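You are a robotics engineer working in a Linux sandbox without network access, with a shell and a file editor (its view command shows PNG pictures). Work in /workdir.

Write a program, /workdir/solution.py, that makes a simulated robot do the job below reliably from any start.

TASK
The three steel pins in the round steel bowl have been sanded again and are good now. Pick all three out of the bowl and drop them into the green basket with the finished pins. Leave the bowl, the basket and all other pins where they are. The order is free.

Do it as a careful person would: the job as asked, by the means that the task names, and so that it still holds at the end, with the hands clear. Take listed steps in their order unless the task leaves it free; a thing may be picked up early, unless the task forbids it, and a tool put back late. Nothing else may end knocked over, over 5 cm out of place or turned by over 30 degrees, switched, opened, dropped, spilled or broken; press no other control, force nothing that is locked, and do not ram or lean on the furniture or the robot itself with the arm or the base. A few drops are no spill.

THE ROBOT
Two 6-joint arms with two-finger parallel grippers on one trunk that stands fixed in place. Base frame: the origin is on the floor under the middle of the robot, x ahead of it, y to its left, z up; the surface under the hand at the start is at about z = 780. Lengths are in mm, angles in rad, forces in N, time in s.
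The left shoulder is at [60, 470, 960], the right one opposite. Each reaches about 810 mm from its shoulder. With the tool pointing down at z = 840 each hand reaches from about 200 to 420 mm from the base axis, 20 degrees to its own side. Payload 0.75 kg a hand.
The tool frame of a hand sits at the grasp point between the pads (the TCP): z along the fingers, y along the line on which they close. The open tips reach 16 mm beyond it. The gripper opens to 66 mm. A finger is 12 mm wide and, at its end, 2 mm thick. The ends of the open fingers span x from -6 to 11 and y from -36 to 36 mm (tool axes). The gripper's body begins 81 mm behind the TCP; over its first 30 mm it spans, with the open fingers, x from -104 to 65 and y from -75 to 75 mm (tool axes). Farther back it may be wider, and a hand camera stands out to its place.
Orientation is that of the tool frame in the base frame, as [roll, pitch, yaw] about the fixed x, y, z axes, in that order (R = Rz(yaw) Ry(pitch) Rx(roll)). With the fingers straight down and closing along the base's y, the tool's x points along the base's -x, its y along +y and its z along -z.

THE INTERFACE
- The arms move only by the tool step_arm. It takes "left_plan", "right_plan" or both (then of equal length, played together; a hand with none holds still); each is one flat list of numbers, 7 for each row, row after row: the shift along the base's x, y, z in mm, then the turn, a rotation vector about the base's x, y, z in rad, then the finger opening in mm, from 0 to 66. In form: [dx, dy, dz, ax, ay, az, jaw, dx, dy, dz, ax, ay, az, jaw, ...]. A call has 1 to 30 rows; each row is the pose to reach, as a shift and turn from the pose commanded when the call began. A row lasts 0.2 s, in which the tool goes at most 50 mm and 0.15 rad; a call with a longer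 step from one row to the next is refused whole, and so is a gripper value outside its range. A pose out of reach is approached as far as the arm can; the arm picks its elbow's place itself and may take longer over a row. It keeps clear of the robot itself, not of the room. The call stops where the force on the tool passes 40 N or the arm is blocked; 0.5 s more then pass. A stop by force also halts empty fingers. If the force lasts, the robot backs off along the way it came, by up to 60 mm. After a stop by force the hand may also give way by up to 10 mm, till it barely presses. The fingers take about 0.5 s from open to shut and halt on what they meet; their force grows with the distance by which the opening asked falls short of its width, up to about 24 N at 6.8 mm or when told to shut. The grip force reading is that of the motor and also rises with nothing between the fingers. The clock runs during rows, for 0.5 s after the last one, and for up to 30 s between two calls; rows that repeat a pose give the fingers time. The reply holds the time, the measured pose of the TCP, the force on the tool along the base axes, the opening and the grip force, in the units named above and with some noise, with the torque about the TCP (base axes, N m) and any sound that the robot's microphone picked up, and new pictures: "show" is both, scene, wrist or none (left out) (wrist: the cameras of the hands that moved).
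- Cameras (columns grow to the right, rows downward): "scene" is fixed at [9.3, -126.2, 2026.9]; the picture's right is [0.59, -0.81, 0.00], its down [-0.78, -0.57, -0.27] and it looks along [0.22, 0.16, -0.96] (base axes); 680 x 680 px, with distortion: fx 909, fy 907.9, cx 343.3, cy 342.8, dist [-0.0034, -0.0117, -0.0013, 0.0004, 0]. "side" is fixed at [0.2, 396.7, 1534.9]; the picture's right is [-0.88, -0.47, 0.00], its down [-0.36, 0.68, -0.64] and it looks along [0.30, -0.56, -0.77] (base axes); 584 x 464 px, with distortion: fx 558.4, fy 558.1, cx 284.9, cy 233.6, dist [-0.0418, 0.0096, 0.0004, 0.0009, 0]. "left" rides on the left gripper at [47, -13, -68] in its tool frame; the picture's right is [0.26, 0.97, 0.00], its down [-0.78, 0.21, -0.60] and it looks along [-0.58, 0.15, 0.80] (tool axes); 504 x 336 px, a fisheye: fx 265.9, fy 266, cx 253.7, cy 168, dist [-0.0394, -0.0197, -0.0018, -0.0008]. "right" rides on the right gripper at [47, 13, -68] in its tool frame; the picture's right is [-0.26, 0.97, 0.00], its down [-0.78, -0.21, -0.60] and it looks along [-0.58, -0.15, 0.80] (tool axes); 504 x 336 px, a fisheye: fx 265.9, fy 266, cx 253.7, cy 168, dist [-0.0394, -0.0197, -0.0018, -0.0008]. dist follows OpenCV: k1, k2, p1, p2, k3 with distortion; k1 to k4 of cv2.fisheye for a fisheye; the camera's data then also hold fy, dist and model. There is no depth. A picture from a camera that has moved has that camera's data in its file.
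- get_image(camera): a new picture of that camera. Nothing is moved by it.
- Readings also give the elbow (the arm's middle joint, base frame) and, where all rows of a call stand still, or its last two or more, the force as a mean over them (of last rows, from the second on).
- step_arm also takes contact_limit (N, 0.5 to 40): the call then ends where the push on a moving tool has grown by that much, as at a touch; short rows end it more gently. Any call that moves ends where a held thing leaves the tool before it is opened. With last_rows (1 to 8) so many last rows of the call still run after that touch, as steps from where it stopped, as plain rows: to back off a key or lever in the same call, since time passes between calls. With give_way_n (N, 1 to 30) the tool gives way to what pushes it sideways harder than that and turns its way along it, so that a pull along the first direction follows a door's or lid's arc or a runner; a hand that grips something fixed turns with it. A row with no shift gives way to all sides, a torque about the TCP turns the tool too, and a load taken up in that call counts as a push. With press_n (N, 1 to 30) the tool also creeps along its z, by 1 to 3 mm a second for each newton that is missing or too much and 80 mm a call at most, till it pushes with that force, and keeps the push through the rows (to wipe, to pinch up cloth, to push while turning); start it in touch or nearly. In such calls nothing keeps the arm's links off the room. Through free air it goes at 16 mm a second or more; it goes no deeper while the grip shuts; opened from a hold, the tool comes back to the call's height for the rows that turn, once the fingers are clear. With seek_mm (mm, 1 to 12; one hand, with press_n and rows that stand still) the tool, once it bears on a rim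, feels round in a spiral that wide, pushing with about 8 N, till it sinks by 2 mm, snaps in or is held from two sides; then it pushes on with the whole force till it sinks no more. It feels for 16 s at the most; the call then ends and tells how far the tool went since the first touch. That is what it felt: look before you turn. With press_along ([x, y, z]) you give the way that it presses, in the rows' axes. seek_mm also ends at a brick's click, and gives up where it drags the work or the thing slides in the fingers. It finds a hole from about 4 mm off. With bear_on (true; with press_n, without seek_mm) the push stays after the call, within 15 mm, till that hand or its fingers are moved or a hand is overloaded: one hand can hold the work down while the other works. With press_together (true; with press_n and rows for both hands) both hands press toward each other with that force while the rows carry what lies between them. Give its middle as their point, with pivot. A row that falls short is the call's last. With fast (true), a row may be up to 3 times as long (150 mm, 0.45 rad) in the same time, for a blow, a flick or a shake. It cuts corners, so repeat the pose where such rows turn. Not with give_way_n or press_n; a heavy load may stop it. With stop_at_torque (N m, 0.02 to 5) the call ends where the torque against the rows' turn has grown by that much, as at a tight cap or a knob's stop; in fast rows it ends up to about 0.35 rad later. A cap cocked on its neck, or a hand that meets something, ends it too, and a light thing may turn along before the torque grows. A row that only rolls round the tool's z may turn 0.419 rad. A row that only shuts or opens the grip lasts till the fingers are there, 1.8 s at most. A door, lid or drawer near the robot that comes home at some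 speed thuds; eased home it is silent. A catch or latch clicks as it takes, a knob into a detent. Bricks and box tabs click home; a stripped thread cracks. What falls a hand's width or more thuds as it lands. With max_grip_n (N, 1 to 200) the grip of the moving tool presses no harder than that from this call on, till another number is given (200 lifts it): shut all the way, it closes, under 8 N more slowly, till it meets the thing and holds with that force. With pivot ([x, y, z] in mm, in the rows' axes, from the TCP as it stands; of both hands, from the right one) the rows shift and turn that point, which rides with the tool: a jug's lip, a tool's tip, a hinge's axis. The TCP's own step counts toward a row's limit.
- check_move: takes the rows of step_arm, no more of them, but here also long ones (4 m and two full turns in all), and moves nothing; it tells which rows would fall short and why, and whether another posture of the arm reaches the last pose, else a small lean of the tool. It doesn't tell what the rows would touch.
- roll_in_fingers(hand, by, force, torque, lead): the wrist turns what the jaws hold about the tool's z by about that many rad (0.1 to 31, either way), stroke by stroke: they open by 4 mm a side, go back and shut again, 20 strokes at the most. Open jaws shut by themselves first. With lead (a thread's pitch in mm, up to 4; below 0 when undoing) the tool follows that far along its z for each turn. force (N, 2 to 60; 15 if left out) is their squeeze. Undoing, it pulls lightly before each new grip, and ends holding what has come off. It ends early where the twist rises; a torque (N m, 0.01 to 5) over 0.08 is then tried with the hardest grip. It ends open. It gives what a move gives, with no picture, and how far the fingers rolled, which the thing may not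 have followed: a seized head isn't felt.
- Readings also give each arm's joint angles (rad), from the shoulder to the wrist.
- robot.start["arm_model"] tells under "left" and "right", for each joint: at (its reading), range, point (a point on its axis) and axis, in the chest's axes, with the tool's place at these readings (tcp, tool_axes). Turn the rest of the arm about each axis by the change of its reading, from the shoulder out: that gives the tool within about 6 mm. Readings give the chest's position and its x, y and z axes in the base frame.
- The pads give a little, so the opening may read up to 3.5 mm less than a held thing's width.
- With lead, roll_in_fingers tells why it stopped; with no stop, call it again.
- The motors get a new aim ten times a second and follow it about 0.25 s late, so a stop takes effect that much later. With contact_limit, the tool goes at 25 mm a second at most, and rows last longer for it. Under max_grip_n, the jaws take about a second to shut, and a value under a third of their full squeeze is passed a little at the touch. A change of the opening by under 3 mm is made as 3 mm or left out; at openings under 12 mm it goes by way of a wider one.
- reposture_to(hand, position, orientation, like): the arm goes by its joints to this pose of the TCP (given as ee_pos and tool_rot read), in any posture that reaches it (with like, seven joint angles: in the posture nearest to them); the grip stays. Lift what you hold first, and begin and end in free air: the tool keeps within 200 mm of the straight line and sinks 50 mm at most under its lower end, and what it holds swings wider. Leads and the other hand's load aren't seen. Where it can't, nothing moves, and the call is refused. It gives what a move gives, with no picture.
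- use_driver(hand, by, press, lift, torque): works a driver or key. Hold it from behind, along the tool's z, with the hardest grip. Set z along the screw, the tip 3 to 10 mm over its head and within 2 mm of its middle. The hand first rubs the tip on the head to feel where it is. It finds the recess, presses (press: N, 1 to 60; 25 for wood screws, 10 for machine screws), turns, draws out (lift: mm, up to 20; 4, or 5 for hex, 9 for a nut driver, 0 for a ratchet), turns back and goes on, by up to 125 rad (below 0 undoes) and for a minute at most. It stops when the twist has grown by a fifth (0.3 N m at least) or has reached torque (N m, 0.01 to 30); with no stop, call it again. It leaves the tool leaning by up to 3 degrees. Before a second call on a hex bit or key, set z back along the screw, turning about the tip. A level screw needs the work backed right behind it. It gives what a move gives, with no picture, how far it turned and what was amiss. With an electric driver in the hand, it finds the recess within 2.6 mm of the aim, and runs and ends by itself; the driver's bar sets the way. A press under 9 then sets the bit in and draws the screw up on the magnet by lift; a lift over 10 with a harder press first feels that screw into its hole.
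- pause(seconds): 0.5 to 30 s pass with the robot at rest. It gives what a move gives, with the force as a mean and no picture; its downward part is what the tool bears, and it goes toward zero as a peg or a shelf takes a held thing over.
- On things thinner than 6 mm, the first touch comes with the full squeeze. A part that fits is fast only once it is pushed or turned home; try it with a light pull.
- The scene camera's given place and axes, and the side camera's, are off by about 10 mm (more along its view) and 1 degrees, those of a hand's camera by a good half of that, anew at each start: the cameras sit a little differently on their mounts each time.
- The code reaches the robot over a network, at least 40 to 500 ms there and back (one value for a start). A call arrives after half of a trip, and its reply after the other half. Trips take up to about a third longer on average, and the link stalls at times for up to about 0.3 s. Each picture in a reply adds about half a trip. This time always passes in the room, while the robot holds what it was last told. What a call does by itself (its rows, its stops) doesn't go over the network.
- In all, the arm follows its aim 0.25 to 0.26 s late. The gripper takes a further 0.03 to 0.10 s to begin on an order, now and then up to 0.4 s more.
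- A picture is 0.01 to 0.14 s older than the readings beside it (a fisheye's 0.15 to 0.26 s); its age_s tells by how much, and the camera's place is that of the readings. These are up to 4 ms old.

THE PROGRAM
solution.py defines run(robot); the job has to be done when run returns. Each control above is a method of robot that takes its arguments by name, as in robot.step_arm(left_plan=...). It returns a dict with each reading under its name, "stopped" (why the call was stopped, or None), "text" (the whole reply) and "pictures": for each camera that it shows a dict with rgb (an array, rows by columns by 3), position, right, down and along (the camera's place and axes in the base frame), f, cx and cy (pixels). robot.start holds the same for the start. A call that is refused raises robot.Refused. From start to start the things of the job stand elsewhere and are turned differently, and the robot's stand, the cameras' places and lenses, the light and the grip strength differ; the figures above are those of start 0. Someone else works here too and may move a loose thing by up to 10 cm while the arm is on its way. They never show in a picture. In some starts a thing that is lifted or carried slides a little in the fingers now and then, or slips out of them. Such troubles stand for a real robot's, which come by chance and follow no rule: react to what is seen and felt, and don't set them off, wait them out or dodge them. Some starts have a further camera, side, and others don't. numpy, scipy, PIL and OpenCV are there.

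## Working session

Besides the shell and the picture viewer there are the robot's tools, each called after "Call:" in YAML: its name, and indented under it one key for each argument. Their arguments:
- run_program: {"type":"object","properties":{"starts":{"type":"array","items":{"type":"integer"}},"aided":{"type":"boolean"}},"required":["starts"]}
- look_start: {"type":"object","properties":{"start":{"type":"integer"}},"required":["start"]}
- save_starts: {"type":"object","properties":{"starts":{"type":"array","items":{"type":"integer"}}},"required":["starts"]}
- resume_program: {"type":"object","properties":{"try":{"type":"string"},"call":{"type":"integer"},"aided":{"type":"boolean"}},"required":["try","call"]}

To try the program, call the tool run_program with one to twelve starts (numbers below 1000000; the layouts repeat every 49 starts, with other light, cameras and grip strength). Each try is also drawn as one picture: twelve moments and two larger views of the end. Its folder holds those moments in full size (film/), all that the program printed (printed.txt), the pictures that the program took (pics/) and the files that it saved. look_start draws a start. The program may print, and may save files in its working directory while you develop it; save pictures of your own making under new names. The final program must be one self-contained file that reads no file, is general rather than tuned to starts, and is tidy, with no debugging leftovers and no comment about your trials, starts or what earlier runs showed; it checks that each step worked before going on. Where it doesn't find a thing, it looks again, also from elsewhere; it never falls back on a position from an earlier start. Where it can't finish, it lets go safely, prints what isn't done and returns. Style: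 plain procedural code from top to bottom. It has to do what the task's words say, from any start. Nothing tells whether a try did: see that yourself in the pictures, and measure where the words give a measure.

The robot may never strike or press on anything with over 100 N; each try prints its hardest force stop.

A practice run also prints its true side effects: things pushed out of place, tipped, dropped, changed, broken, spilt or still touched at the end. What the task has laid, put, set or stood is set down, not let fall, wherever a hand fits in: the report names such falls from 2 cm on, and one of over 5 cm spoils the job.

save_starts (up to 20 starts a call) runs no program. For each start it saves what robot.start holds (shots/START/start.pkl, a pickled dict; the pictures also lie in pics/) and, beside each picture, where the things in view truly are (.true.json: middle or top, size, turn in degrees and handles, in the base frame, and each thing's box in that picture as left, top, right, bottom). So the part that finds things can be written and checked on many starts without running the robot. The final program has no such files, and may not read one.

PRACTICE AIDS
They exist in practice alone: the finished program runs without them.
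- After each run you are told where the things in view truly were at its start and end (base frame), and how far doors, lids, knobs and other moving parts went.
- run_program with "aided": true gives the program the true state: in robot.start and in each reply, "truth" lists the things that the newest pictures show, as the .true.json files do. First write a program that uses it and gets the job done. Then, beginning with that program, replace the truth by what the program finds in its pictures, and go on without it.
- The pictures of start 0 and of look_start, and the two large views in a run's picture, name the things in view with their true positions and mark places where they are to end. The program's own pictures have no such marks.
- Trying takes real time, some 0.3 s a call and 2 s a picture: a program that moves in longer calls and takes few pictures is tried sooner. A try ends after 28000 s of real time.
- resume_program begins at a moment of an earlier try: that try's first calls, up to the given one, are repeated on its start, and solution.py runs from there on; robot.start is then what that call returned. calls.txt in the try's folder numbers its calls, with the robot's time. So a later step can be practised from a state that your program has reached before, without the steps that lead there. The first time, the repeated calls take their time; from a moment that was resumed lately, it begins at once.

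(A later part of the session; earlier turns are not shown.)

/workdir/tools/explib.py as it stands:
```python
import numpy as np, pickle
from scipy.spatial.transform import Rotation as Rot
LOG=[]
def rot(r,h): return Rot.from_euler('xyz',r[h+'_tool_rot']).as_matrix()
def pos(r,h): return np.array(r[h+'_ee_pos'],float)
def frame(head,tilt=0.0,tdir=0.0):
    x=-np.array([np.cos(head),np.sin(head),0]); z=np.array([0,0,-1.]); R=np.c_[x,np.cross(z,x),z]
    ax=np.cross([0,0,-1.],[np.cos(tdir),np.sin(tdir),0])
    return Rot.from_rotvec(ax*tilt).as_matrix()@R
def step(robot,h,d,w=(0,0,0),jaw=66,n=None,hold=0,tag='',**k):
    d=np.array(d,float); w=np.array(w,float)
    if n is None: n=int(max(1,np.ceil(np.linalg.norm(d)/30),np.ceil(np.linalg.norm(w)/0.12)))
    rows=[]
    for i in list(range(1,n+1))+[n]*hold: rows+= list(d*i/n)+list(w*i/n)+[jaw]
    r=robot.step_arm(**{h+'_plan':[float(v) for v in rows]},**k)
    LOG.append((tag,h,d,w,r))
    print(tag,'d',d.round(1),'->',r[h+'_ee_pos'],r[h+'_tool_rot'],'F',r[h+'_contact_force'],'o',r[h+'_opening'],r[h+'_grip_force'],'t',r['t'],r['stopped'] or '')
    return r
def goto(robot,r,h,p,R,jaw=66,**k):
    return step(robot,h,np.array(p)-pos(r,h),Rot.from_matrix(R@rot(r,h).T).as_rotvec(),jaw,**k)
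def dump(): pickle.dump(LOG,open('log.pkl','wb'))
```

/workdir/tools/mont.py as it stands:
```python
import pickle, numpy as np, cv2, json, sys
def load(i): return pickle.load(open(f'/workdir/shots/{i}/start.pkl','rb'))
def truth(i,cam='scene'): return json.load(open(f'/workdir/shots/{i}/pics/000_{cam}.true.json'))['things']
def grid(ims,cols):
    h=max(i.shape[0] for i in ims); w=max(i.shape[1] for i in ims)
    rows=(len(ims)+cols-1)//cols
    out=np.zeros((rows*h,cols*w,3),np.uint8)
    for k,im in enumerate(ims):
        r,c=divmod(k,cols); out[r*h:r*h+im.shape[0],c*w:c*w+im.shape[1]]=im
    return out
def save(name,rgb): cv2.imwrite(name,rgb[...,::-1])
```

View /workdir/view/a.png

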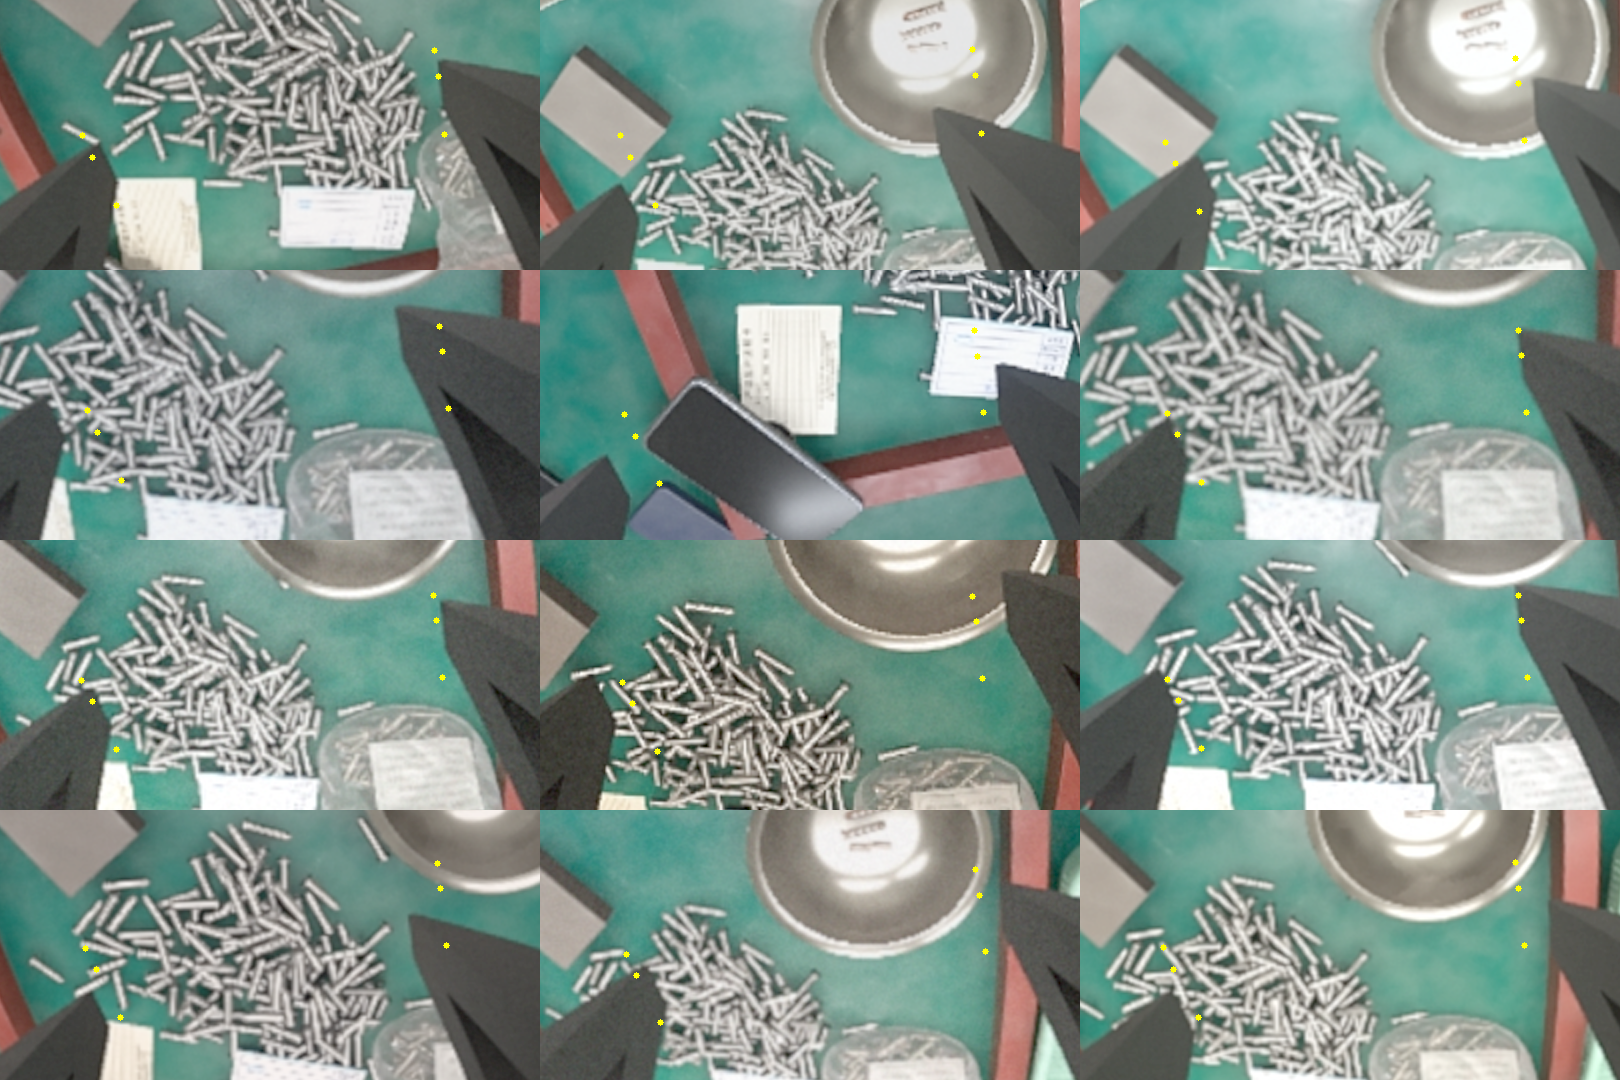

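```bash
cd /workdir; ls runs/002_start0/film; python3 - <<'E'
import sys; sys.path.insert(0,'tools')
from mont import *
L=pickle.load(open('runs/002_start0/log.pkl','rb'))
ims=[]
for tag,h,d,w,r in L:
    if tag in('above','880'):
        im=r['pictures']['right']['rgb'][70:,60:470]
        im=cv2.resize(im,None,fx=3.5,fy=3.5,interpolation=cv2.INTER_CUBIC); im=(255*(im/255.)**0.5).astype(np.uint8); ims.append(im[:760])
save('view/a.png',grid(ims,1))
E
```

```text
00_0s.png
01_6s.png
02_15s.png
03_21s.png
04_26s.png
05_31s.png
06_41s.png
07_47s.png
08_52s.png
09_57s.png
10_65s.png
11_65s.png
```

View /workdir/view/a.png

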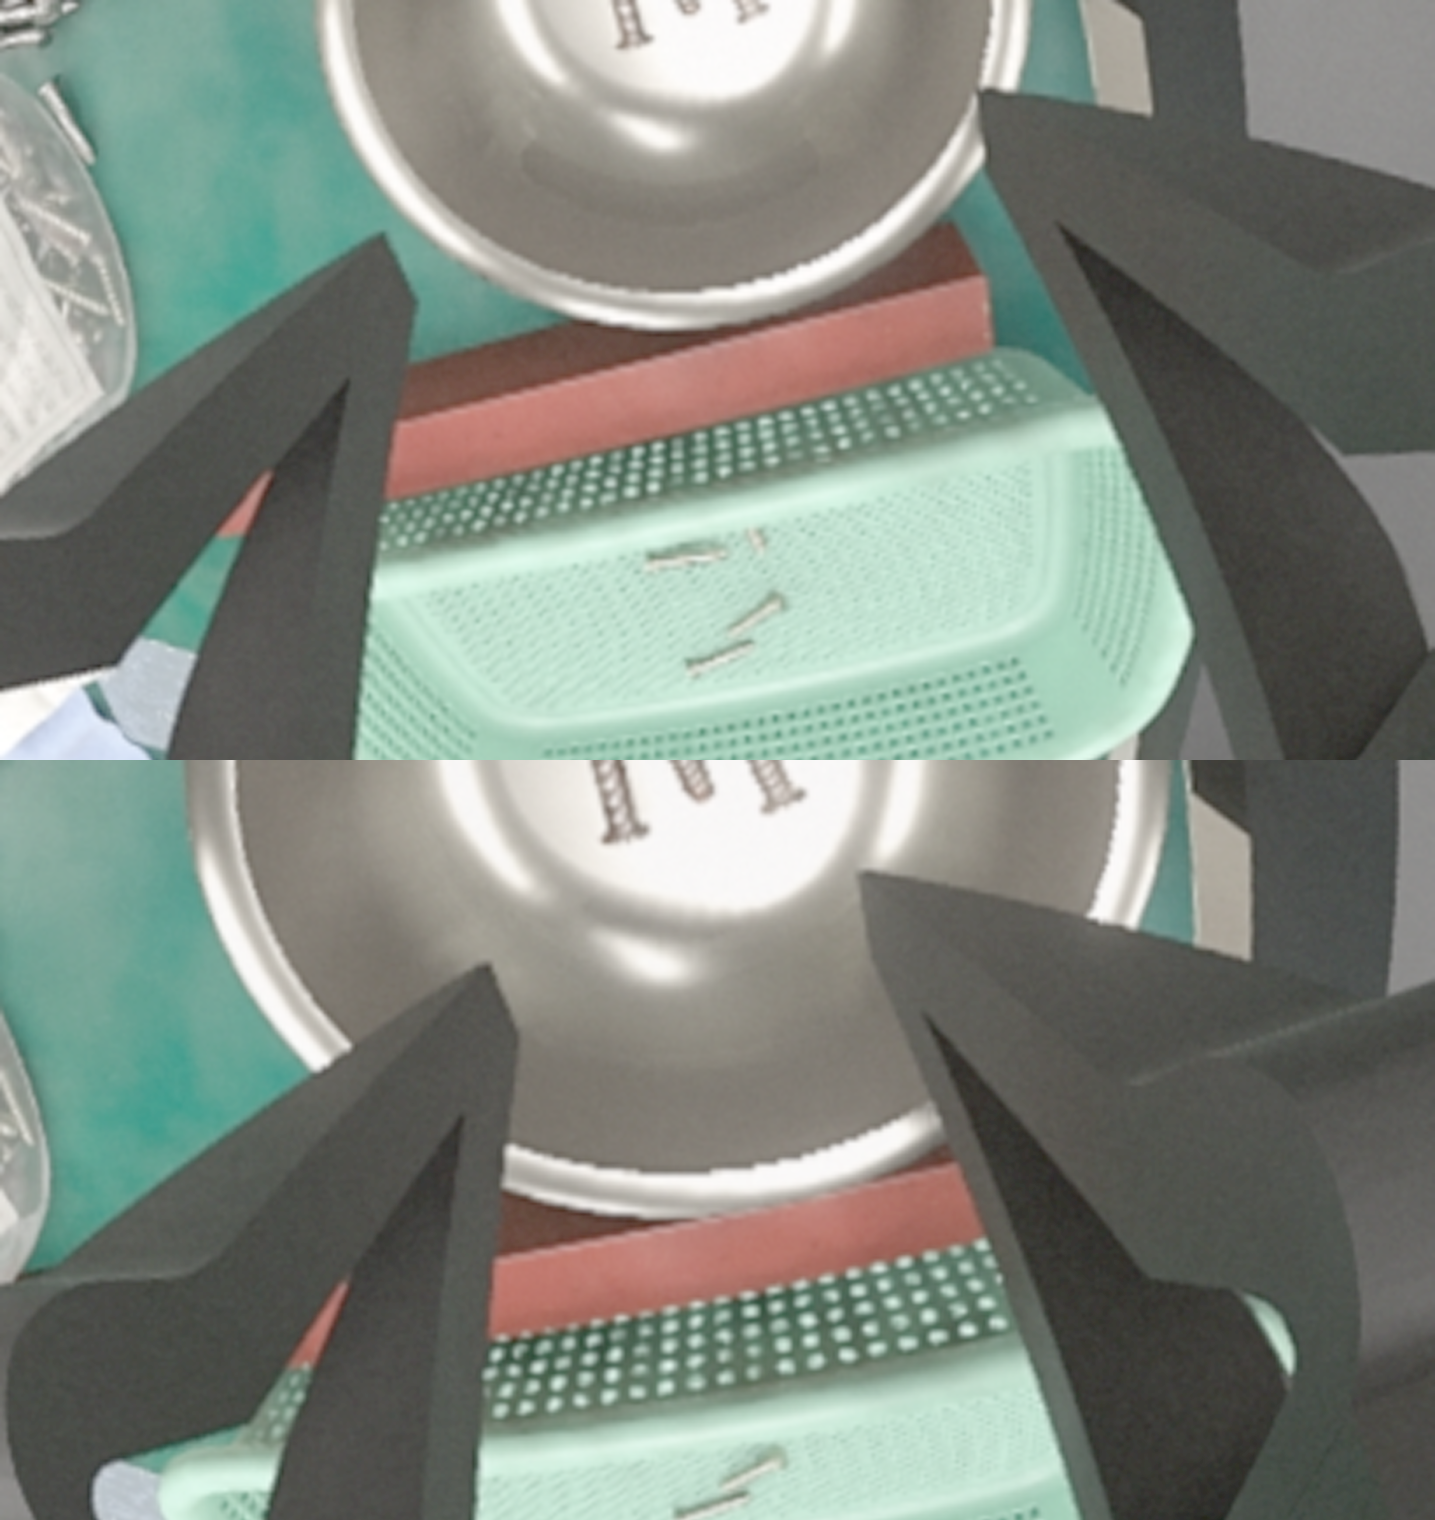

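View /workdir/runs/002_start0/film.png

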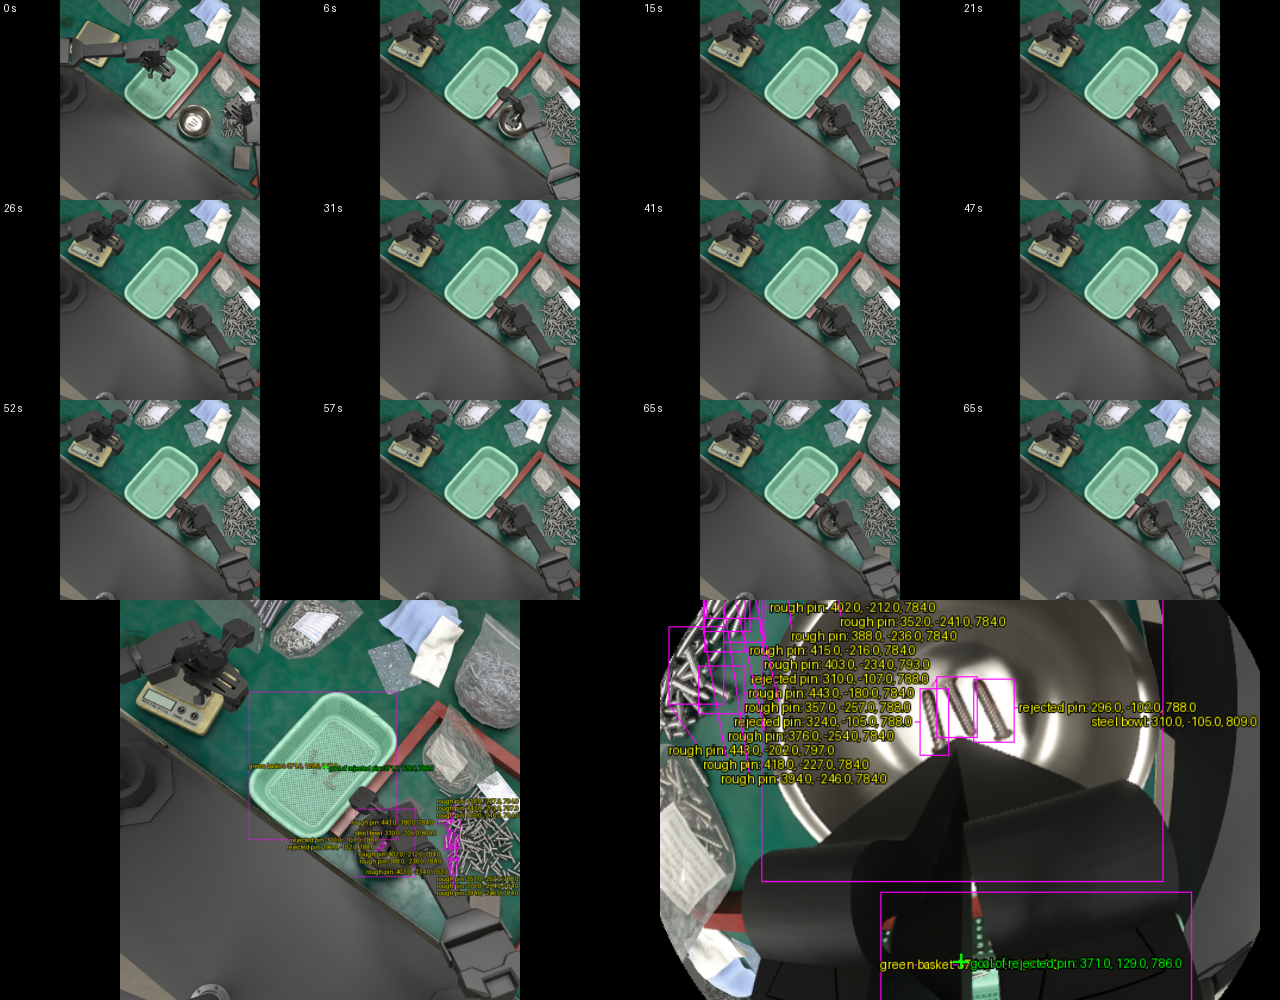

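```bash
cd /workdir; cat > tools/e2.py <<'E'
def run(robot):
    r=robot.start
    LOG.append(('start','',0,0,r))
    pins=[o for o in r['truth'] if o['name']=='rejected pin']
    c=np.mean([o['centre'] for o in pins],0)
    r=goto(robot,r,'left',[250,400,1060],frame(0),tag='left away')
    R=frame(np.pi/2)
    r=goto(robot,r,'right',[c[0]+40,c[1]+40,1000],R,tag='j66',show='both',hold=2)
    for j in (45,28,14):
        r=step(robot,'right',[0,0,0],jaw=j,hold=2,tag='j%d'%j,show='wrist')
    for z,dy,j in ((960,-40,66),(900,-25,66),(860,-10,50),(835,0,30),(820,0,14)):
        r=goto(robot,r,'right',[c[0],c[1]+dy,z],R,tag='z%d'%z,jaw=j,show='wrist',hold=2)
    r=goto(robot,r,'right',[c[0],c[1],900],R,tag='up',jaw=66,show='wrist',hold=2)
    dump()
E
cat tools/explib.py tools/e2.py > solution.py
```

```text
(no output)
```

Call:
run_program:
  starts: [1,2,3,4,6,7]
  aided: true

```text
start 1: the program ran to its end; ended at 20 s after 11 calls; force stops 0; side effects: none; picture: runs/003_start1/film.png
truly, at the start (base frame, mm): rejected pin middle [346.0, -52.0, 788.0], turned -82.0 degrees; green basket middle [479.0, 239.0, 817.0], turned 4.0 degrees; rejected pin middle [360.0, -57.0, 788.0], turned 95.0 degrees; rejected pin middle [374.0, -55.0, 788.0], turned -96.0 degrees; steel bowl middle [360.0, -55.0, 809.0], turned -90.0 degrees; rough pin middle [416.0, -125.0, 784.0], turned -156.0 degrees; rough pin middle [402.0, -191.0, 784.0], turned 62.0 degrees; rough pin middle [407.0, -207.0, 788.0], turned -153.0 degrees; rough pin middle [410.0, -219.0, 784.0], turned -146.0 degrees; rough pin middle [439.0, -209.0, 795.0], turned -165.0 degrees; rough pin middle [426.0, -204.0, 784.0], turned -32.0 degrees; rough pin middle [453.0, -184.0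, 793.0], turned 30.0 degrees; rough pin middle [438.0, -186.0, 784.0], turned -9.0 degrees; rough pin middle [452.0, -162.0, 784.0], turned 36.0 degrees; rough pin middle [442.0, -218.0, 796.0], turned -170.0 degrees; rough pin middle [431.0, -220.0, 787.0], turned 20.0 degrees
truly, at the end (base frame, mm): rejected pin middle [346.0, -52.0, 788.0], turned -82.0 degrees; green basket middle [479.0, 239.0, 817.0], turned 4.0 degrees; rejected pin middle [360.0, -57.0, 788.0], turned 95.0 degrees; rejected pin middle [374.0, -55.0, 788.0], turned -96.0 degrees; steel bowl middle [360.0, -55.0, 809.0], turned -90.0 degrees; rough pin middle [416.0, -125.0, 784.0], turned -156.0 degrees; rough pin middle [452.0, -162.0, 784.0], turned 36.0 degrees; rough pin middle [402.0, -191.0, 784.0], turned 62.0 degrees; rough pin middle [438.0, -186.0, 784.0], turned -9.0 degrees; rough pin middle [493.0, -131.0, 784.0], turned -47.0 degrees; rough pin middle [453.0, -184.0, 793.0], turned 30.0 degrees; rough pin middle [465.0, -166.0, 784.0], turned -160.0 degrees; rough pin middle [407.0, -207.0, 788.0], turned -153.0 degrees; rough pin middle [493.0, -152.0, 797.0], turned 99.0 degrees; rough pin middle [426.0, -204.0, 784.0], turned -32.0 degrees; rough pin middle [468.0, -177.0, 784.0], turned 7.0 degrees
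truly, parts that move: on-off key slides from 0 (shut) to 2 (open) mm: -0 at the start, -0 to -0 on the way, -0 at the end; tare key slides from 0 (shut) to 2 (open) mm: -0 at the start, -0 to -0 on the way, -0 at the end
left away d [-16.  284.7 -23.1] -> [250.7, 402.3, 1062.9] [-3.135, -0.007, -3.14] F [10.8, -5.8, 4.6] o 66.0 0.1 t 2.8 
j66 d [127.3  81.8 -85.8] -> [382.9, -25.5, 1011.1] [3.122, 0.002, -1.761] F [-10.5, -12.5, -3.7] o 66.0 0.0 t 6.1 
j45 d [0. 0. 0.] -> [384.1, -25.6, 1000.6] [3.112, -0.014, -1.761] F [7.6, 12.2, 3.2] o 45.1 0.1 t 7.6 
j28 d [0. 0. 0.] -> [384.4, -26.3, 1008.0] [3.12, -0.004, -1.763] F [-7.7, -10.5, -4.2] o 28.1 0.0 t 9.1 
j14 d [0. 0. 0.] -> [384.1, -26.6, 1011.0] [3.122, -0.002, -1.764] F [-3.8, -5.1, 1.2] o 13.9 0.1 t 10.6 
z960 d [-24.1 -68.1 -51. ] -> [359.4, -92.7, 949.1] [3.116, -0.017, -1.569] F [14.6, 19.0, 1.7] o 66.0 0.1 t 12.5 
z900 d [  0.6  13.  -49.1] -> [362.0, -85.4, 917.3] [-3.124, 0.026, -1.569] F [1.7, 2.3, 6.4] o 66.0 0.1 t 14.0 
z860 d [ -2.   20.7 -57.3] -> [357.2, -67.2, 855.2] [3.138, -0.016, -1.571] F [-10.9, -15.7, 2.0] o 50.0 0.2 t 15.7 
z835 d [  2.8  12.5 -20.2] -> [360.7, -54.8, 834.6] [-3.138, 0.0, -1.569] F [-9.5, -15.5, 2.0] o 29.9 0.0 t 17.0 
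z820 d [ -0.7   0.1 -14.6] -> [362.1, -50.9, 822.8] [-3.135, 0.016, -1.571] F [1.9, 3.7, 5.8] o 13.9 0.1 t 18.3 
up d [-2.1 -3.8 77.2] -> [358.0, -56.9, 875.8] [3.115, -0.039, -1.571] F [-1.4, -3.5, -8.5] o 65.8 0.1 t 20.0

start 2: the program ran to its end; ended at 28 s after 11 calls; force stops 0; side effects: none; picture: runs/003_start2/film.png
truly, at the start (base frame, mm): rejected pin middle [346.0, -52.0, 788.0], turned -82.0 degrees; green basket middle [552.0, 164.0, 817.0], turned -90.0 degrees; rejected pin middle [360.0, -57.0, 788.0], turned 95.0 degrees; rejected pin middle [374.0, -55.0, 788.0], turned -96.0 degrees; steel bowl middle [360.0, -55.0, 809.0], turned -90.0 degrees; rough pin middle [416.0, -125.0, 784.0], turned -156.0 degrees; rough pin middle [402.0, -191.0, 784.0], turned 62.0 degrees; rough pin middle [407.0, -207.0, 788.0], turned -153.0 degrees; rough pin middle [410.0, -219.0, 784.0], turned -146.0 degrees; rough pin middle [439.0, -209.0, 795.0], turned -165.0 degrees; rough pin middle [426.0, -204.0, 784.0], turned -32.0 degrees; rough pin middle [438.0, -186.0, 784.0], turned -9.0 degrees; rough pin middle [453.0, -184.0, 793.0], turned 30.0 degrees; rough pin middle [442.0, -218.0, 796.0], turned -170.0 degrees; rough pin middle [452.0, -162.0, 784.0], turned 36.0 degrees; rough pin middle [431.0, -220.0, 787.0], turned 20.0 degrees
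truly, at the end (base frame, mm): rejected pin middle [346.0, -52.0, 788.0], turned -82.0 degrees; green basket middle [552.0, 164.0, 817.0], turned -90.0 degrees; rejected pin middle [360.0, -57.0, 788.0], turned 95.0 degrees; rejected pin middle [374.0, -55.0, 788.0], turned -96.0 degrees; steel bowl middle [360.0, -55.0, 809.0], turned -90.0 degrees; rough pin middle [416.0, -125.0, 784.0], turned -156.0 degrees; rough pin middle [452.0, -162.0, 784.0], turned 36.0 degrees; rough pin middle [402.0, -191.0, 784.0], turned 62.0 degrees; rough pin middle [438.0, -186.0, 784.0], turned -9.0 degrees; rough pin middle [493.0, -131.0, 784.0], turned -47.0 degrees; rough pin middle [453.0, -184.0, 793.0], turned 30.0 degrees; rough pin middle [465.0, -166.0, 784.0], turned -160.0 degrees; rough pin middle [407.0, -207.0, 788.0], turned -153.0 degrees; rough pin middle [493.0, -152.0, 797.0], turned 99.0 degrees; rough pin middle [426.0, -204.0, 784.0], turned -32.0 degrees; rough pin middle [468.0, -177.0, 784.0], turned 7.0 degrees
truly, parts that move: on-off key slides from 0 (shut) to 2 (open) mm: -0 at the start, -0 to -0 on the way, -0 at the end; tare key slides from 0 (shut) to 2 (open) mm: -0 at the start, -0 to -0 on the way, -0 at the end
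left away d [-17.3 288.4  -7.5] -> [252.9, 397.8, 1064.0] [-3.135, -0.003, 3.14] F [11.6, -5.4, 5.4] o 66.1 0.0 t 2.8 
j66 d [132.   95.9 -73.1] -> [383.8, -26.1, 1007.3] [3.119, -0.007, -1.744] F [-6.6, -7.6, -0.7] o 66.1 0.1 t 6.5 
j45 d [0. 0. 0.] -> [384.1, -25.8, 1007.8] [3.119, -0.004, -1.74] F [-7.1, -7.4, -0.1] o 45.0 0.1 t 9.2 
j28 d [0. 0. 0.] -> [384.5, -25.5, 1003.9] [3.115, -0.012, -1.742] F [0.4, 1.3, 2.0] o 28.1 0.1 t 11.9 
j14 d [0. 0. 0.] -> [384.8, -25.8, 1003.7] [3.117, -0.012, -1.742] F [-2.1, -2.5, -0.6] o 14.0 0.1 t 14.0 
z960 d [-24.8 -68.9 -43.7] -> [358.6, -93.6, 950.5] [3.117, -0.014, -1.567] F [14.3, 18.8, 1.6] o 66.1 0.1 t 16.6 
z900 d [  1.4  13.9 -50.5] -> [362.1, -82.0, 920.1] [-3.114, 0.03, -1.574] F [2.3, 1.9, 5.0] o 66.1 0.1 t 18.7 
z860 d [ -2.1  17.3 -60.1] -> [356.4, -68.4, 854.4] [3.135, -0.012, -1.569] F [-9.2, -12.9, 2.2] o 50.0 0.0 t 21.0 
z835 d [  3.6  13.7 -19.4] -> [361.2, -55.0, 835.5] [3.141, -0.002, -1.567] F [-8.7, -14.4, 2.9] o 30.1 0.1 t 22.9 
z820 d [ -1.2   0.3 -15.5] -> [362.6, -52.8, 823.6] [-3.135, 0.011, -1.574] F [2.9, 2.5, 5.2] o 14.0 0.0 t 24.9 
up d [-2.6 -1.9 76.4] -> [354.7, -57.4, 876.9] [3.114, -0.035, -1.571] F [-1.2, -1.1, -7.8] o 66.1 0.1 t 27.3

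start 3: the program ran to its end; ended at 19 s after 11 calls; force stops 0; side effects: none; picture: runs/003_start3/film.png
truly, at the start (base frame, mm): rejected pin middle [296.0, -52.0, 788.0], turned -82.0 degrees; green basket middle [508.0, 218.0, 817.0], turned -85.0 degrees; rejected pin middle [310.0, -57.0, 788.0], turned 95.0 degrees; rejected pin middle [324.0, -55.0, 788.0], turned -96.0 degrees; steel bowl middle [310.0, -55.0, 809.0], turned -90.0 degrees; rough pin middle [366.0, -125.0, 784.0], turned -156.0 degrees; rough pin middle [403.0, -184.0, 793.0], turned 30.0 degrees; rough pin middle [415.0, -195.0, 800.0], turned -138.0 degrees; rough pin middle [352.0, -191.0, 784.0], turned 62.0 degrees; rough pin middle [389.0, -209.0, 795.0], turned -165.0 degrees; rough pin middle [357.0, -207.0, 788.0], turned -153.0 degrees; rough pin middle [402.0, -162.0, 784.0], turned 36.0 degrees; rough pin middle [443.0, -152.0, 797.0], turned 99.0 degrees; rough pin middle [388.0, -186.0, 784.0], turned -9.0 degrees; rough pin middle [393.0, -218.0, 796.0], turned -170.0 degrees; rough pin middle [412.0, -191.0, 792.0], turned 56.0 degrees
truly, at the end (base frame, mm): rejected pin middle [296.0, -52.0, 788.0], turned -82.0 degrees; green basket middle [508.0, 218.0, 817.0], turned -85.0 degrees; rejected pin middle [310.0, -57.0, 788.0], turned 95.0 degrees; rejected pin middle [324.0, -55.0, 788.0], turned -96.0 degrees; steel bowl middle [310.0, -55.0, 809.0], turned -90.0 degrees; rough pin middle [366.0, -125.0, 784.0], turned -156.0 degrees; rough pin middle [352.0, -191.0, 784.0], turned 62.0 degrees; rough pin middle [402.0, -162.0, 784.0], turned 36.0 degrees; rough pin middle [388.0, -186.0, 784.0], turned -9.0 degrees; rough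 pin middle [443.0, -130.0, 784.0], turned -47.0 degrees; rough pin middle [403.0, -184.0, 793.0], turned 30.0 degrees; rough pin middle [415.0, -166.0, 784.0], turned -160.0 degrees; rough pin middle [357.0, -207.0, 788.0], turned -153.0 degrees; rough pin middle [376.0, -204.0, 784.0], turned -32.0 degrees; rough pin middle [443.0, -152.0, 797.0], turned 99.0 degrees; rough pin middle [418.0, -177.0, 784.0], turned 7.0 degrees
left away d [-64.9 237.6  20. ] -> [253.3, 398.5, 1065.0] [-3.133, -0.002, -3.14] F [10.1, -4.2, 5.7] o 65.9 0.2 t 2.4 
j66 d [ 17.3 106.9 -39.9] -> [351.2, -16.0, 1001.6] [3.119, -0.002, -1.574] F [-17.8, -28.6, -10.6] o 65.9 0.1 t 6.2 
j45 d [0. 0. 0.] -> [351.2, -15.7, 1001.4] [3.119, 0.0, -1.576] F [0.5, -0.4, 2.8] o 45.1 0.1 t 7.6 
j28 d [0. 0. 0.] -> [351.2, -15.5, 999.2] [3.119, 0.0, -1.573] F [0.9, 1.1, 2.3] o 28.1 0.2 t 8.8 
j14 d [0. 0. 0.] -> [351.2, -15.4, 999.2] [3.119, -0.002, -1.571] F [-7.0, -10.4, -4.7] o 14.1 0.0 t 10.3 
z960 d [-41.2 -79.3 -39.2] -> [307.0, -93.6, 950.7] [3.121, -0.021, -1.572] F [12.4, 18.9, 2.4] o 65.9 0.0 t 12.1 
z900 d [  3.   13.9 -50.7] -> [313.5, -81.8, 918.6] [-3.124, 0.031, -1.571] F [3.1, 2.1, 6.3] o 65.9 0.1 t 13.5 
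z860 d [ -3.5  17.1 -58.6] -> [306.7, -68.3, 854.3] [3.136, -0.012, -1.572] F [-8.1, -15.6, 1.6] o 50.0 0.0 t 15.1 
z835 d [  3.3  13.6 -19.3] -> [309.6, -55.3, 834.5] [-3.14, -0.005, -1.567] F [-9.0, -16.1, 2.1] o 30.0 0.2 t 16.3 
z820 d [  0.4   0.6 -14.5] -> [311.5, -50.4, 824.8] [-3.133, 0.012, -1.569] F [1.4, 3.0, 5.9] o 14.1 0.2 t 17.5 
up d [-1.5 -4.3 75.2] -> [306.0, -59.3, 877.0] [3.119, -0.035, -1.569] F [-1.5, -1.3, -8.8] o 65.9 0.0 t 19.1

start 4: the program ran to its end; ended at 21 s after 11 calls; force stops 0; side effects: none; picture: runs/003_start4/film.png
truly, at the start (base frame, mm): rejected pin middle [296.0, -152.0, 788.0], turned -82.0 degrees; green basket middle [420.0, 71.0, 817.0], turned -94.0 degrees; rejected pin middle [310.0, -157.0, 788.0], turned 95.0 degrees; rejected pin middle [324.0, -155.0, 788.0], turned -96.0 degrees; finished pin middle [403.0, 25.0, 787.0], turned 10.0 degrees; finished pin middle [412.0, 96.0, 787.0], turned -14.0 degrees; finished pin middle [425.0, 48.0, 787.0], turned -147.0 degrees; finished pin middle [440.0, 104.0, 787.0], turned -90.0 degrees; rough pin middle [455.0, -394.0, 791.0], turned -66.0 degrees; rough pin middle [425.0, -380.0, 791.0], turned 178.0 degrees; rough pin middle [483.0, -364.0, 798.0], turned -58.0 degrees; rough pin middle [495.0, -366.0, 800.0], turned -110.0 degrees; rough pin middle [425.0, -353.0, 791.0], turned -148.0 degrees; rough pin middle [415.0, -418.0, 784.0], turned 47.0 degrees; rough pin middle [448.0, -356.0, 790.0], turned 52.0 degrees; rough pin middle [435.0, -430.0, 784.0], turned 98.0 degrees
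truly, at the end (base frame, mm): rejected pin middle [296.0, -152.0, 788.0], turned -82.0 degrees; green basket middle [420.0, 71.0, 817.0], turned -94.0 degrees; rejected pin middle [310.0, -157.0, 788.0], turned 95.0 degrees; rejected pin middle [324.0, -155.0, 788.0], turned -96.0 degrees; steel bowl middle [310.0, -155.0, 809.0], turned -90.0 degrees; rough pin middle [366.0, -225.0, 784.0], turned -156.0 degrees; rough pin middle [402.0, -262.0, 784.0], turned 36.0 degrees; rough pin middle [352.0, -291.0, 784.0], turned 62.0 degrees; rough pin middle [443.0, -231.0, 784.0], turned -47.0 degrees; rough pin middle [388.0, -286.0, 784.0], turned -9.0 degrees; rough pin middle [403.0, -284.0, 793.0], turned 30.0 degrees; rough pin middle [415.0, -266.0, 784.0], turned -160.0 degrees; rough pin middle [357.0, -307.0, 788.0], turned -153.0 degrees; rough pin middle [443.0, -252.0, 797.0], turned 99.0 degrees; rough pin middle [376.0, -304.0, 784.0], turned -32.0 degrees; rough pin middle [418.0, -277.0, 784.0], turned 7.0 degrees
truly, parts that move: on-off key slides from 0 (shut) to 2 (open) mm: -0 at the start, -0 to -0 on the way, -0 at the end; tare key slides from 0 (shut) to 2 (open) mm: -0 at the start, -0 to -0 on the way, -0 at the end
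left away d [-97.7 332.5  21.7] -> [253.6, 398.7, 1067.8] [-3.128, 0.007, -3.138] F [9.4, -4.1, 4.8] o 66.0 0.0 t 3.0 
j66 d [-77.4 297.4 -93. ] -> [348.2, -119.4, 1000.6] [3.128, 0.005, -1.579] F [-11.1, -14.4, -5.3] o 66.0 0.1 t 6.8 
j45 d [0. 0. 0.] -> [348.4, -117.8, 1000.2] [3.128, 0.005, -1.573] F [-4.0, -6.2, -0.3] o 45.0 0.1 t 8.4 
j28 d [0. 0. 0.] -> [348.4, -117.7, 1000.2] [3.128, 0.005, -1.573] F [-4.1, -5.1, -1.3] o 28.0 0.0 t 9.9 
j14 d [0. 0. 0.] -> [348.4, -117.5, 1000.2] [3.13, 0.007, -1.572] F [-4.7, -5.7, -0.3] o 14.0 0.1 t 11.4 
z960 d [-38.4 -77.2 -40.2] -> [308.5, -191.5, 953.5] [3.119, -0.012, -1.573] F [10.7, 14.6, 0.6] o 65.8 0.0 t 13.3 
z900 d [  1.5  11.8 -53.5] -> [312.2, -181.7, 912.9] [-3.114, 0.021, -1.567] F [1.8, 1.4, 6.3] o 65.8 0.0 t 14.8 
z860 d [ -2.2  17.  -52.9] -> [308.4, -168.4, 856.7] [3.135, -0.014, -1.569] F [-4.8, -7.8, 2.1] o 49.8 0.0 t 16.3 
z835 d [  1.6  13.7 -21.7] -> [309.2, -155.9, 833.7] [-3.138, 0.0, -1.568] F [-7.8, -11.2, 3.1] o 29.8 0.1 t 17.6 
z820 d [  0.8   1.2 -13.7] -> [308.8, -153.2, 819.8] [3.136, 0.002, -1.576] F [-8.0, -9.9, 3.3] o 13.8 0.2 t 18.9 
up d [ 1.2 -1.5 80.2] -> [310.2, -154.8, 886.2] [3.122, -0.025, -1.576] F [-0.1, -1.8, -9.7] o 65.8 0.1 t 20.7

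start 6: the program ran to its end; ended at 21 s after 11 calls; force stops 0; side effects: none; picture: runs/003_start6/film.png
truly, at the start (base frame, mm): rejected pin middle [296.0, -152.0, 788.0], turned -82.0 degrees; green basket middle [481.0, 90.0, 817.0], turned 77.0 degrees; rejected pin middle [310.0, -157.0, 788.0], turned 95.0 degrees; rejected pin middle [324.0, -155.0, 788.0], turned -96.0 degrees; steel bowl middle [310.0, -155.0, 809.0], turned -90.0 degrees; rough pin middle [366.0, -225.0, 784.0], turned -156.0 degrees; finished pin middle [456.0, 61.0, 787.0], turned 81.0 degrees; rough pin middle [352.0, -291.0, 784.0], turned 62.0 degrees; rough pin middle [357.0, -307.0, 788.0], turned -153.0 degrees; rough pin middle [403.0, -284.0, 793.0], turned 30.0 degrees; rough pin middle [389.0, -309.0, 795.0], turned -165.0 degrees; rough pin middle [415.0, -296.0, 800.0], turned -138.0 degrees; rough pin middle [402.0, -262.0, 784.0], turned 36.0 degrees; open pin bag middle [558.0, -169.0, 881.0]; rough pin middle [388.0, -286.0, 784.0], turned -9.0 degrees; rough pin middle [392.0, -318.0, 796.0], turned -170.0 degrees
truly, at the end (base frame, mm): rejected pin middle [296.0, -152.0, 788.0], turned -82.0 degrees; green basket middle [481.0, 90.0, 817.0], turned 77.0 degrees; rejected pin middle [310.0, -157.0, 788.0], turned 95.0 degrees; rejected pin middle [324.0, -155.0, 788.0], turned -96.0 degrees; steel bowl middle [310.0, -155.0, 809.0], turned -90.0 degrees; rough pin middle [366.0, -225.0, 784.0], turned -156.0 degrees; rough pin middle [402.0, -262.0, 784.0], turned 36.0 degrees; rough pin middle [352.0, -291.0, 784.0], turned 62.0 degrees; rough pin middle [388.0, -286.0, 784.0], turned -9.0 degrees; rough pin middle [443.0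, -231.0, 784.0], turned -47.0 degrees; rough pin middle [403.0, -284.0, 793.0], turned 30.0 degrees; rough pin middle [415.0, -266.0, 784.0], turned -160.0 degrees; rough pin middle [357.0, -307.0, 788.0], turned -153.0 degrees; rough pin middle [443.0, -252.0, 797.0], turned 99.0 degrees; rough pin middle [376.0, -304.0, 784.0], turned -32.0 degrees; rough pin middle [418.0, -277.0, 784.0], turned 7.0 degrees
truly, parts that move: on-off key slides from 0 (shut) to 2 (open) mm: -0 at the start, -0 to -0 on the way, -0 at the end; tare key slides from 0 (shut) to 2 (open) mm: -0 at the start, -0 to -0 on the way, -0 at the end
left away d [-39.9 384.5  -4. ] -> [251.1, 398.1, 1069.0] [-3.124, 0.002, 3.14] F [10.0, -3.1, 5.9] o 66.0 0.1 t 3.2 
j66 d [ 53.6  79.5 -98.4] -> [346.7, -118.3, 1000.0] [3.119, -0.002, -1.578] F [-11.2, -14.8, -4.2] o 66.0 0.1 t 7.0 
j45 d [0. 0. 0.] -> [347.2, -116.9, 1000.4] [3.117, 0.002, -1.571] F [-13.5, -13.9, -5.7] o 44.9 0.0 t 8.6 
j28 d [0. 0. 0.] -> [347.6, -116.5, 1000.8] [3.117, 0.002, -1.571] F [-12.9, -15.3, -6.2] o 27.9 0.1 t 10.1 
j14 d [0. 0. 0.] -> [348.4, -116.2, 1000.7] [3.121, 0.002, -1.569] F [-1.4, -1.2, 2.6] o 13.9 0.1 t 11.5 
z960 d [-38.4 -78.5 -40.7] -> [309.8, -192.5, 952.4] [3.123, -0.014, -1.573] F [10.6, 14.4, 0.5] o 66.0 0.0 t 13.4 
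z900 d [  0.2  12.8 -52.4] -> [311.4, -179.9, 912.8] [-3.117, 0.024, -1.571] F [1.7, 1.2, 7.2] o 66.0 0.0 t 14.9 
z860 d [ -1.4  15.2 -52.8] -> [309.2, -167.7, 858.4] [3.14, -0.005, -1.569] F [-1.1, -3.1, 4.8] o 50.0 0.0 t 16.4 
z835 d [  0.8  13.  -23.4] -> [307.4, -157.0, 832.3] [3.136, -0.011, -1.569] F [-8.9, -10.2, 3.9] o 29.9 0.0 t 17.6 
z820 d [  2.6   2.3 -12.3] -> [310.9, -152.6, 821.7] [-3.138, 0.005, -1.569] F [-5.1, -5.8, 5.1] o 13.9 0.2 t 18.9 
up d [-0.9 -2.1 78.3] -> [308.1, -157.2, 883.5] [3.119, -0.028, -1.573] F [-0.6, -1.3, -10.5] o 66.0 0.2 t 20.6

start 7: the program ran to its end; ended at 22 s after 11 calls; force stops 0; side effects: none; picture: runs/003_start7/film.png
truly, at the start (base frame, mm): rejected pin middle [346.0, -102.0, 788.0], turned -82.0 degrees; green basket middle [408.0, 231.0, 817.0], turned -98.0 degrees; rejected pin middle [360.0, -107.0, 788.0], turned 95.0 degrees; rejected pin middle [374.0, -105.0, 788.0], turned -96.0 degrees; steel bowl middle [360.0, -105.0, 809.0], turned -90.0 degrees; finished pin middle [387.0, 187.0, 787.0], turned 5.0 degrees; rough pin middle [416.0, -175.0, 784.0], turned -156.0 degrees; finished pin middle [411.0, 208.0, 787.0], turned -152.0 degrees; rough pin middle [402.0, -241.0, 784.0], turned 62.0 degrees; rough pin middle [407.0, -257.0, 788.0], turned -153.0 degrees; rough pin middle [453.0, -234.0, 793.0], turned 30.0 degrees; rough pin middle [439.0, -259.0, 795.0], turned -165.0 degrees; rough pin middle [438.0, -236.0, 784.0], turned -9.0 degrees; rough pin middle [452.0, -212.0, 784.0], turned 36.0 degrees; finished pin middle [402.0, 256.0, 787.0], turned -18.0 degrees; rough pin middle [426.0, -254.0, 784.0], turned -32.0 degrees
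truly, at the end (base frame, mm): rejected pin middle [346.0, -102.0, 788.0], turned -82.0 degrees; green basket middle [408.0, 231.0, 817.0], turned -98.0 degrees; rejected pin middle [360.0, -107.0, 788.0], turned 95.0 degrees; rejected pin middle [374.0, -105.0, 788.0], turned -96.0 degrees; steel bowl middle [360.0, -105.0, 809.0], turned -90.0 degrees; rough pin middle [416.0, -175.0, 784.0], turned -156.0 degrees; rough pin middle [452.0, -212.0, 784.0], turned 36.0 degrees; rough pin middle [402.0, -241.0, 784.0], turned 62.0 degrees; rough pin middle [438.0, -236.0, 784.0], turned -9.0 degrees; rough pin middle [493.0, -180.0, 784.0], turned -47.0 degrees; rough pin middle [453.0, -234.0, 793.0], turned 30.0 degrees; rough pin middle [465.0, -216.0, 784.0], turned -160.0 degrees; rough pin middle [407.0, -257.0, 788.0], turned -153.0 degrees; rough pin middle [493.0, -202.0, 797.0], turned 99.0 degrees; rough pin middle [426.0, -254.0, 784.0], turned -32.0 degrees; rough pin middle [468.0, -227.0, 784.0], turned 7.0 degrees
truly, parts that move: on-off key slides from 0 (shut) to 2 (open) mm: -0 at the start, -0 to -0 on the way, -0 at the end; tare key slides from 0 (shut) to 2 (open) mm: -0 at the start, -0 to -0 on the way, -0 at the end
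left away d [-81.3 274.7  20.9] -> [253.4, 397.0, 1066.0] [-3.129, 0.003, -3.141] F [10.9, -4.2, 6.5] o 66.0 0.0 t 2.7 
j66 d [ 81.5  89.4 -41.1] -> [398.2, -65.0, 1002.0] [3.115, 0.002, -1.573] F [-19.3, -20.3, -9.4] o 66.0 0.0 t 6.6 
j45 d [0. 0. 0.] -> [398.6, -64.7, 1000.3] [3.115, 0.004, -1.573] F [5.1, 6.5, 5.4] o 45.0 0.1 t 8.6 
j28 d [0. 0. 0.] -> [398.6, -64.8, 1000.1] [3.115, 0.004, -1.573] F [-2.7, -1.6, 1.4] o 28.0 0.0 t 10.2 
j14 d [0. 0. 0.] -> [398.7, -64.8, 999.9] [3.115, 0.004, -1.573] F [-2.5, -1.7, 0.6] o 14.0 0.1 t 11.9 
z960 d [-38.7 -79.9 -39.9] -> [359.4, -145.8, 949.1] [3.115, -0.024, -1.574] F [13.1, 14.7, 0.5] o 65.5 0.1 t 14.0 
z900 d [  0.6  16.1 -49.1] -> [361.1, -130.4, 916.3] [-3.114, 0.026, -1.566] F [1.3, 0.0, 5.6] o 65.5 0.1 t 15.7 
z860 d [ -1.1  15.7 -56.3] -> [357.7, -117.6, 856.5] [3.14, -0.009, -1.567] F [-9.4, -12.2, 2.1] o 50.5 0.0 t 17.3 
z835 d [  2.3  12.9 -21.5] -> [361.0, -105.2, 835.3] [3.136, -0.003, -1.574] F [-9.1, -11.7, 3.1] o 30.5 0.1 t 18.9 
z820 d [ -1.    0.5 -15.3] -> [362.4, -100.9, 823.6] [-3.133, 0.012, -1.576] F [1.1, 1.6, 4.6] o 14.5 0.0 t 20.3 
up d [-2.4 -3.8 76.4] -> [356.2, -108.4, 877.7] [3.115, -0.031, -1.567] F [0.9, 0.6, -8.7] o 66.0 0.0 t 22.2
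```

```bash
cd /workdir; python3 - <<'E'
import sys; sys.path.insert(0,'tools')
from mont import *
L=pickle.load(open('runs/003_start1/log.pkl','rb'))
r=L[2][4]; print(r['text'][:400]); print(r['text'][-900:]); print(list(r))
ims=[]
for s in (1,2,3,4,6,7):
  L=pickle.load(open(f'runs/003_start{s}/log.pkl','rb'))
  for tag,h,d,w,r in L:
    if tag in('j66','z960','z860','z820'):
        im=cv2.resize(r['pictures']['right']['rgb'],None,fx=0.85,fy=0.85,interpolation=cv2.INTER_AREA); ims.append(im)
save('view/a.png',grid(ims,4))
E
```

```text
t: 6.1
left_ee_pos: [250.2, 402.5, 1062.4]
left_tool_rot: [-3.135, -0.009, -3.14]
left_contact_force: [10.6, -3.5, 4.5]
left_torque: [-0.04, -0.36, 0.09]
left_opening: 66.0
left_grip_force: 0.0
left_joint angles: [0.332, -0.518, 0.0, 2.047, 0.009, 1.618, 0.332]
left_elbow: [-31.2, 501.0, 1249.9]
right_ee_pos: [382.9, -25.5, 1011.1]
right_tool_rot: [3.122, 0.002, -1.761]
right_contact_force: [-10.5
t: 6.1
left_ee_pos: [250.2, 402.5, 1062.4]
left_tool_rot: [-3.135, -0.009, -3.14]
left_contact_force: [10.6, -3.5, 4.5]
left_torque: [-0.04, -0.36, 0.09]
left_opening: 66.0
left_grip_force: 0.0
left_joint angles: [0.332, -0.518, 0.0, 2.047, 0.009, 1.618, 0.332]
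left_elbow: [-31.2, 501.0, 1249.9]
right_ee_pos: [382.9, -25.5, 1011.1]
right_tool_rot: [3.122, 0.002, -1.761]
right_contact_force: [-10.5, -12.5, -3.7]
right_torque: [0.28, -0.15, -0.02]
right_opening: 66.0
right_grip_force: 0.0
right_joint angles: [0.937, 0.901, 0.0, 0.291, 0.019, 1.957, -0.438]
right_elbow: [221.0, -251.1, 1099.9]
right hand out of reach, approached as far as the arm can: row 13 (row 13: the arm is stretched; short by 8.0 mm and 0.07 rad)
right joints allow a turn about the tool's z of: [3.491, -2.618]
chest position: [0.0, 0.1, 960.2]
chest axes: [[1.0, 0.0, 0.0], [0.0, 1.0, 0.0], [0.0, 0.0, 1.0]]
['stopped', 'text', 't', 'left_ee_pos', 'left_tool_rot', 'left_contact_force', 'left_torque', 'left_opening', 'left_grip_force', 'left_joint angles', 'left_elbow', 'right_ee_pos', 'right_tool_rot', 'right_contact_force', 'right_torque', 'right_opening', 'right_grip_force', 'right_joint angles', 'right_elbow', 'right hand out of reach, approached as far as the arm can', "right joints allow a turn about the tool's z of", 'chest position', 'chest axes', 'truth', 'pictures']
```

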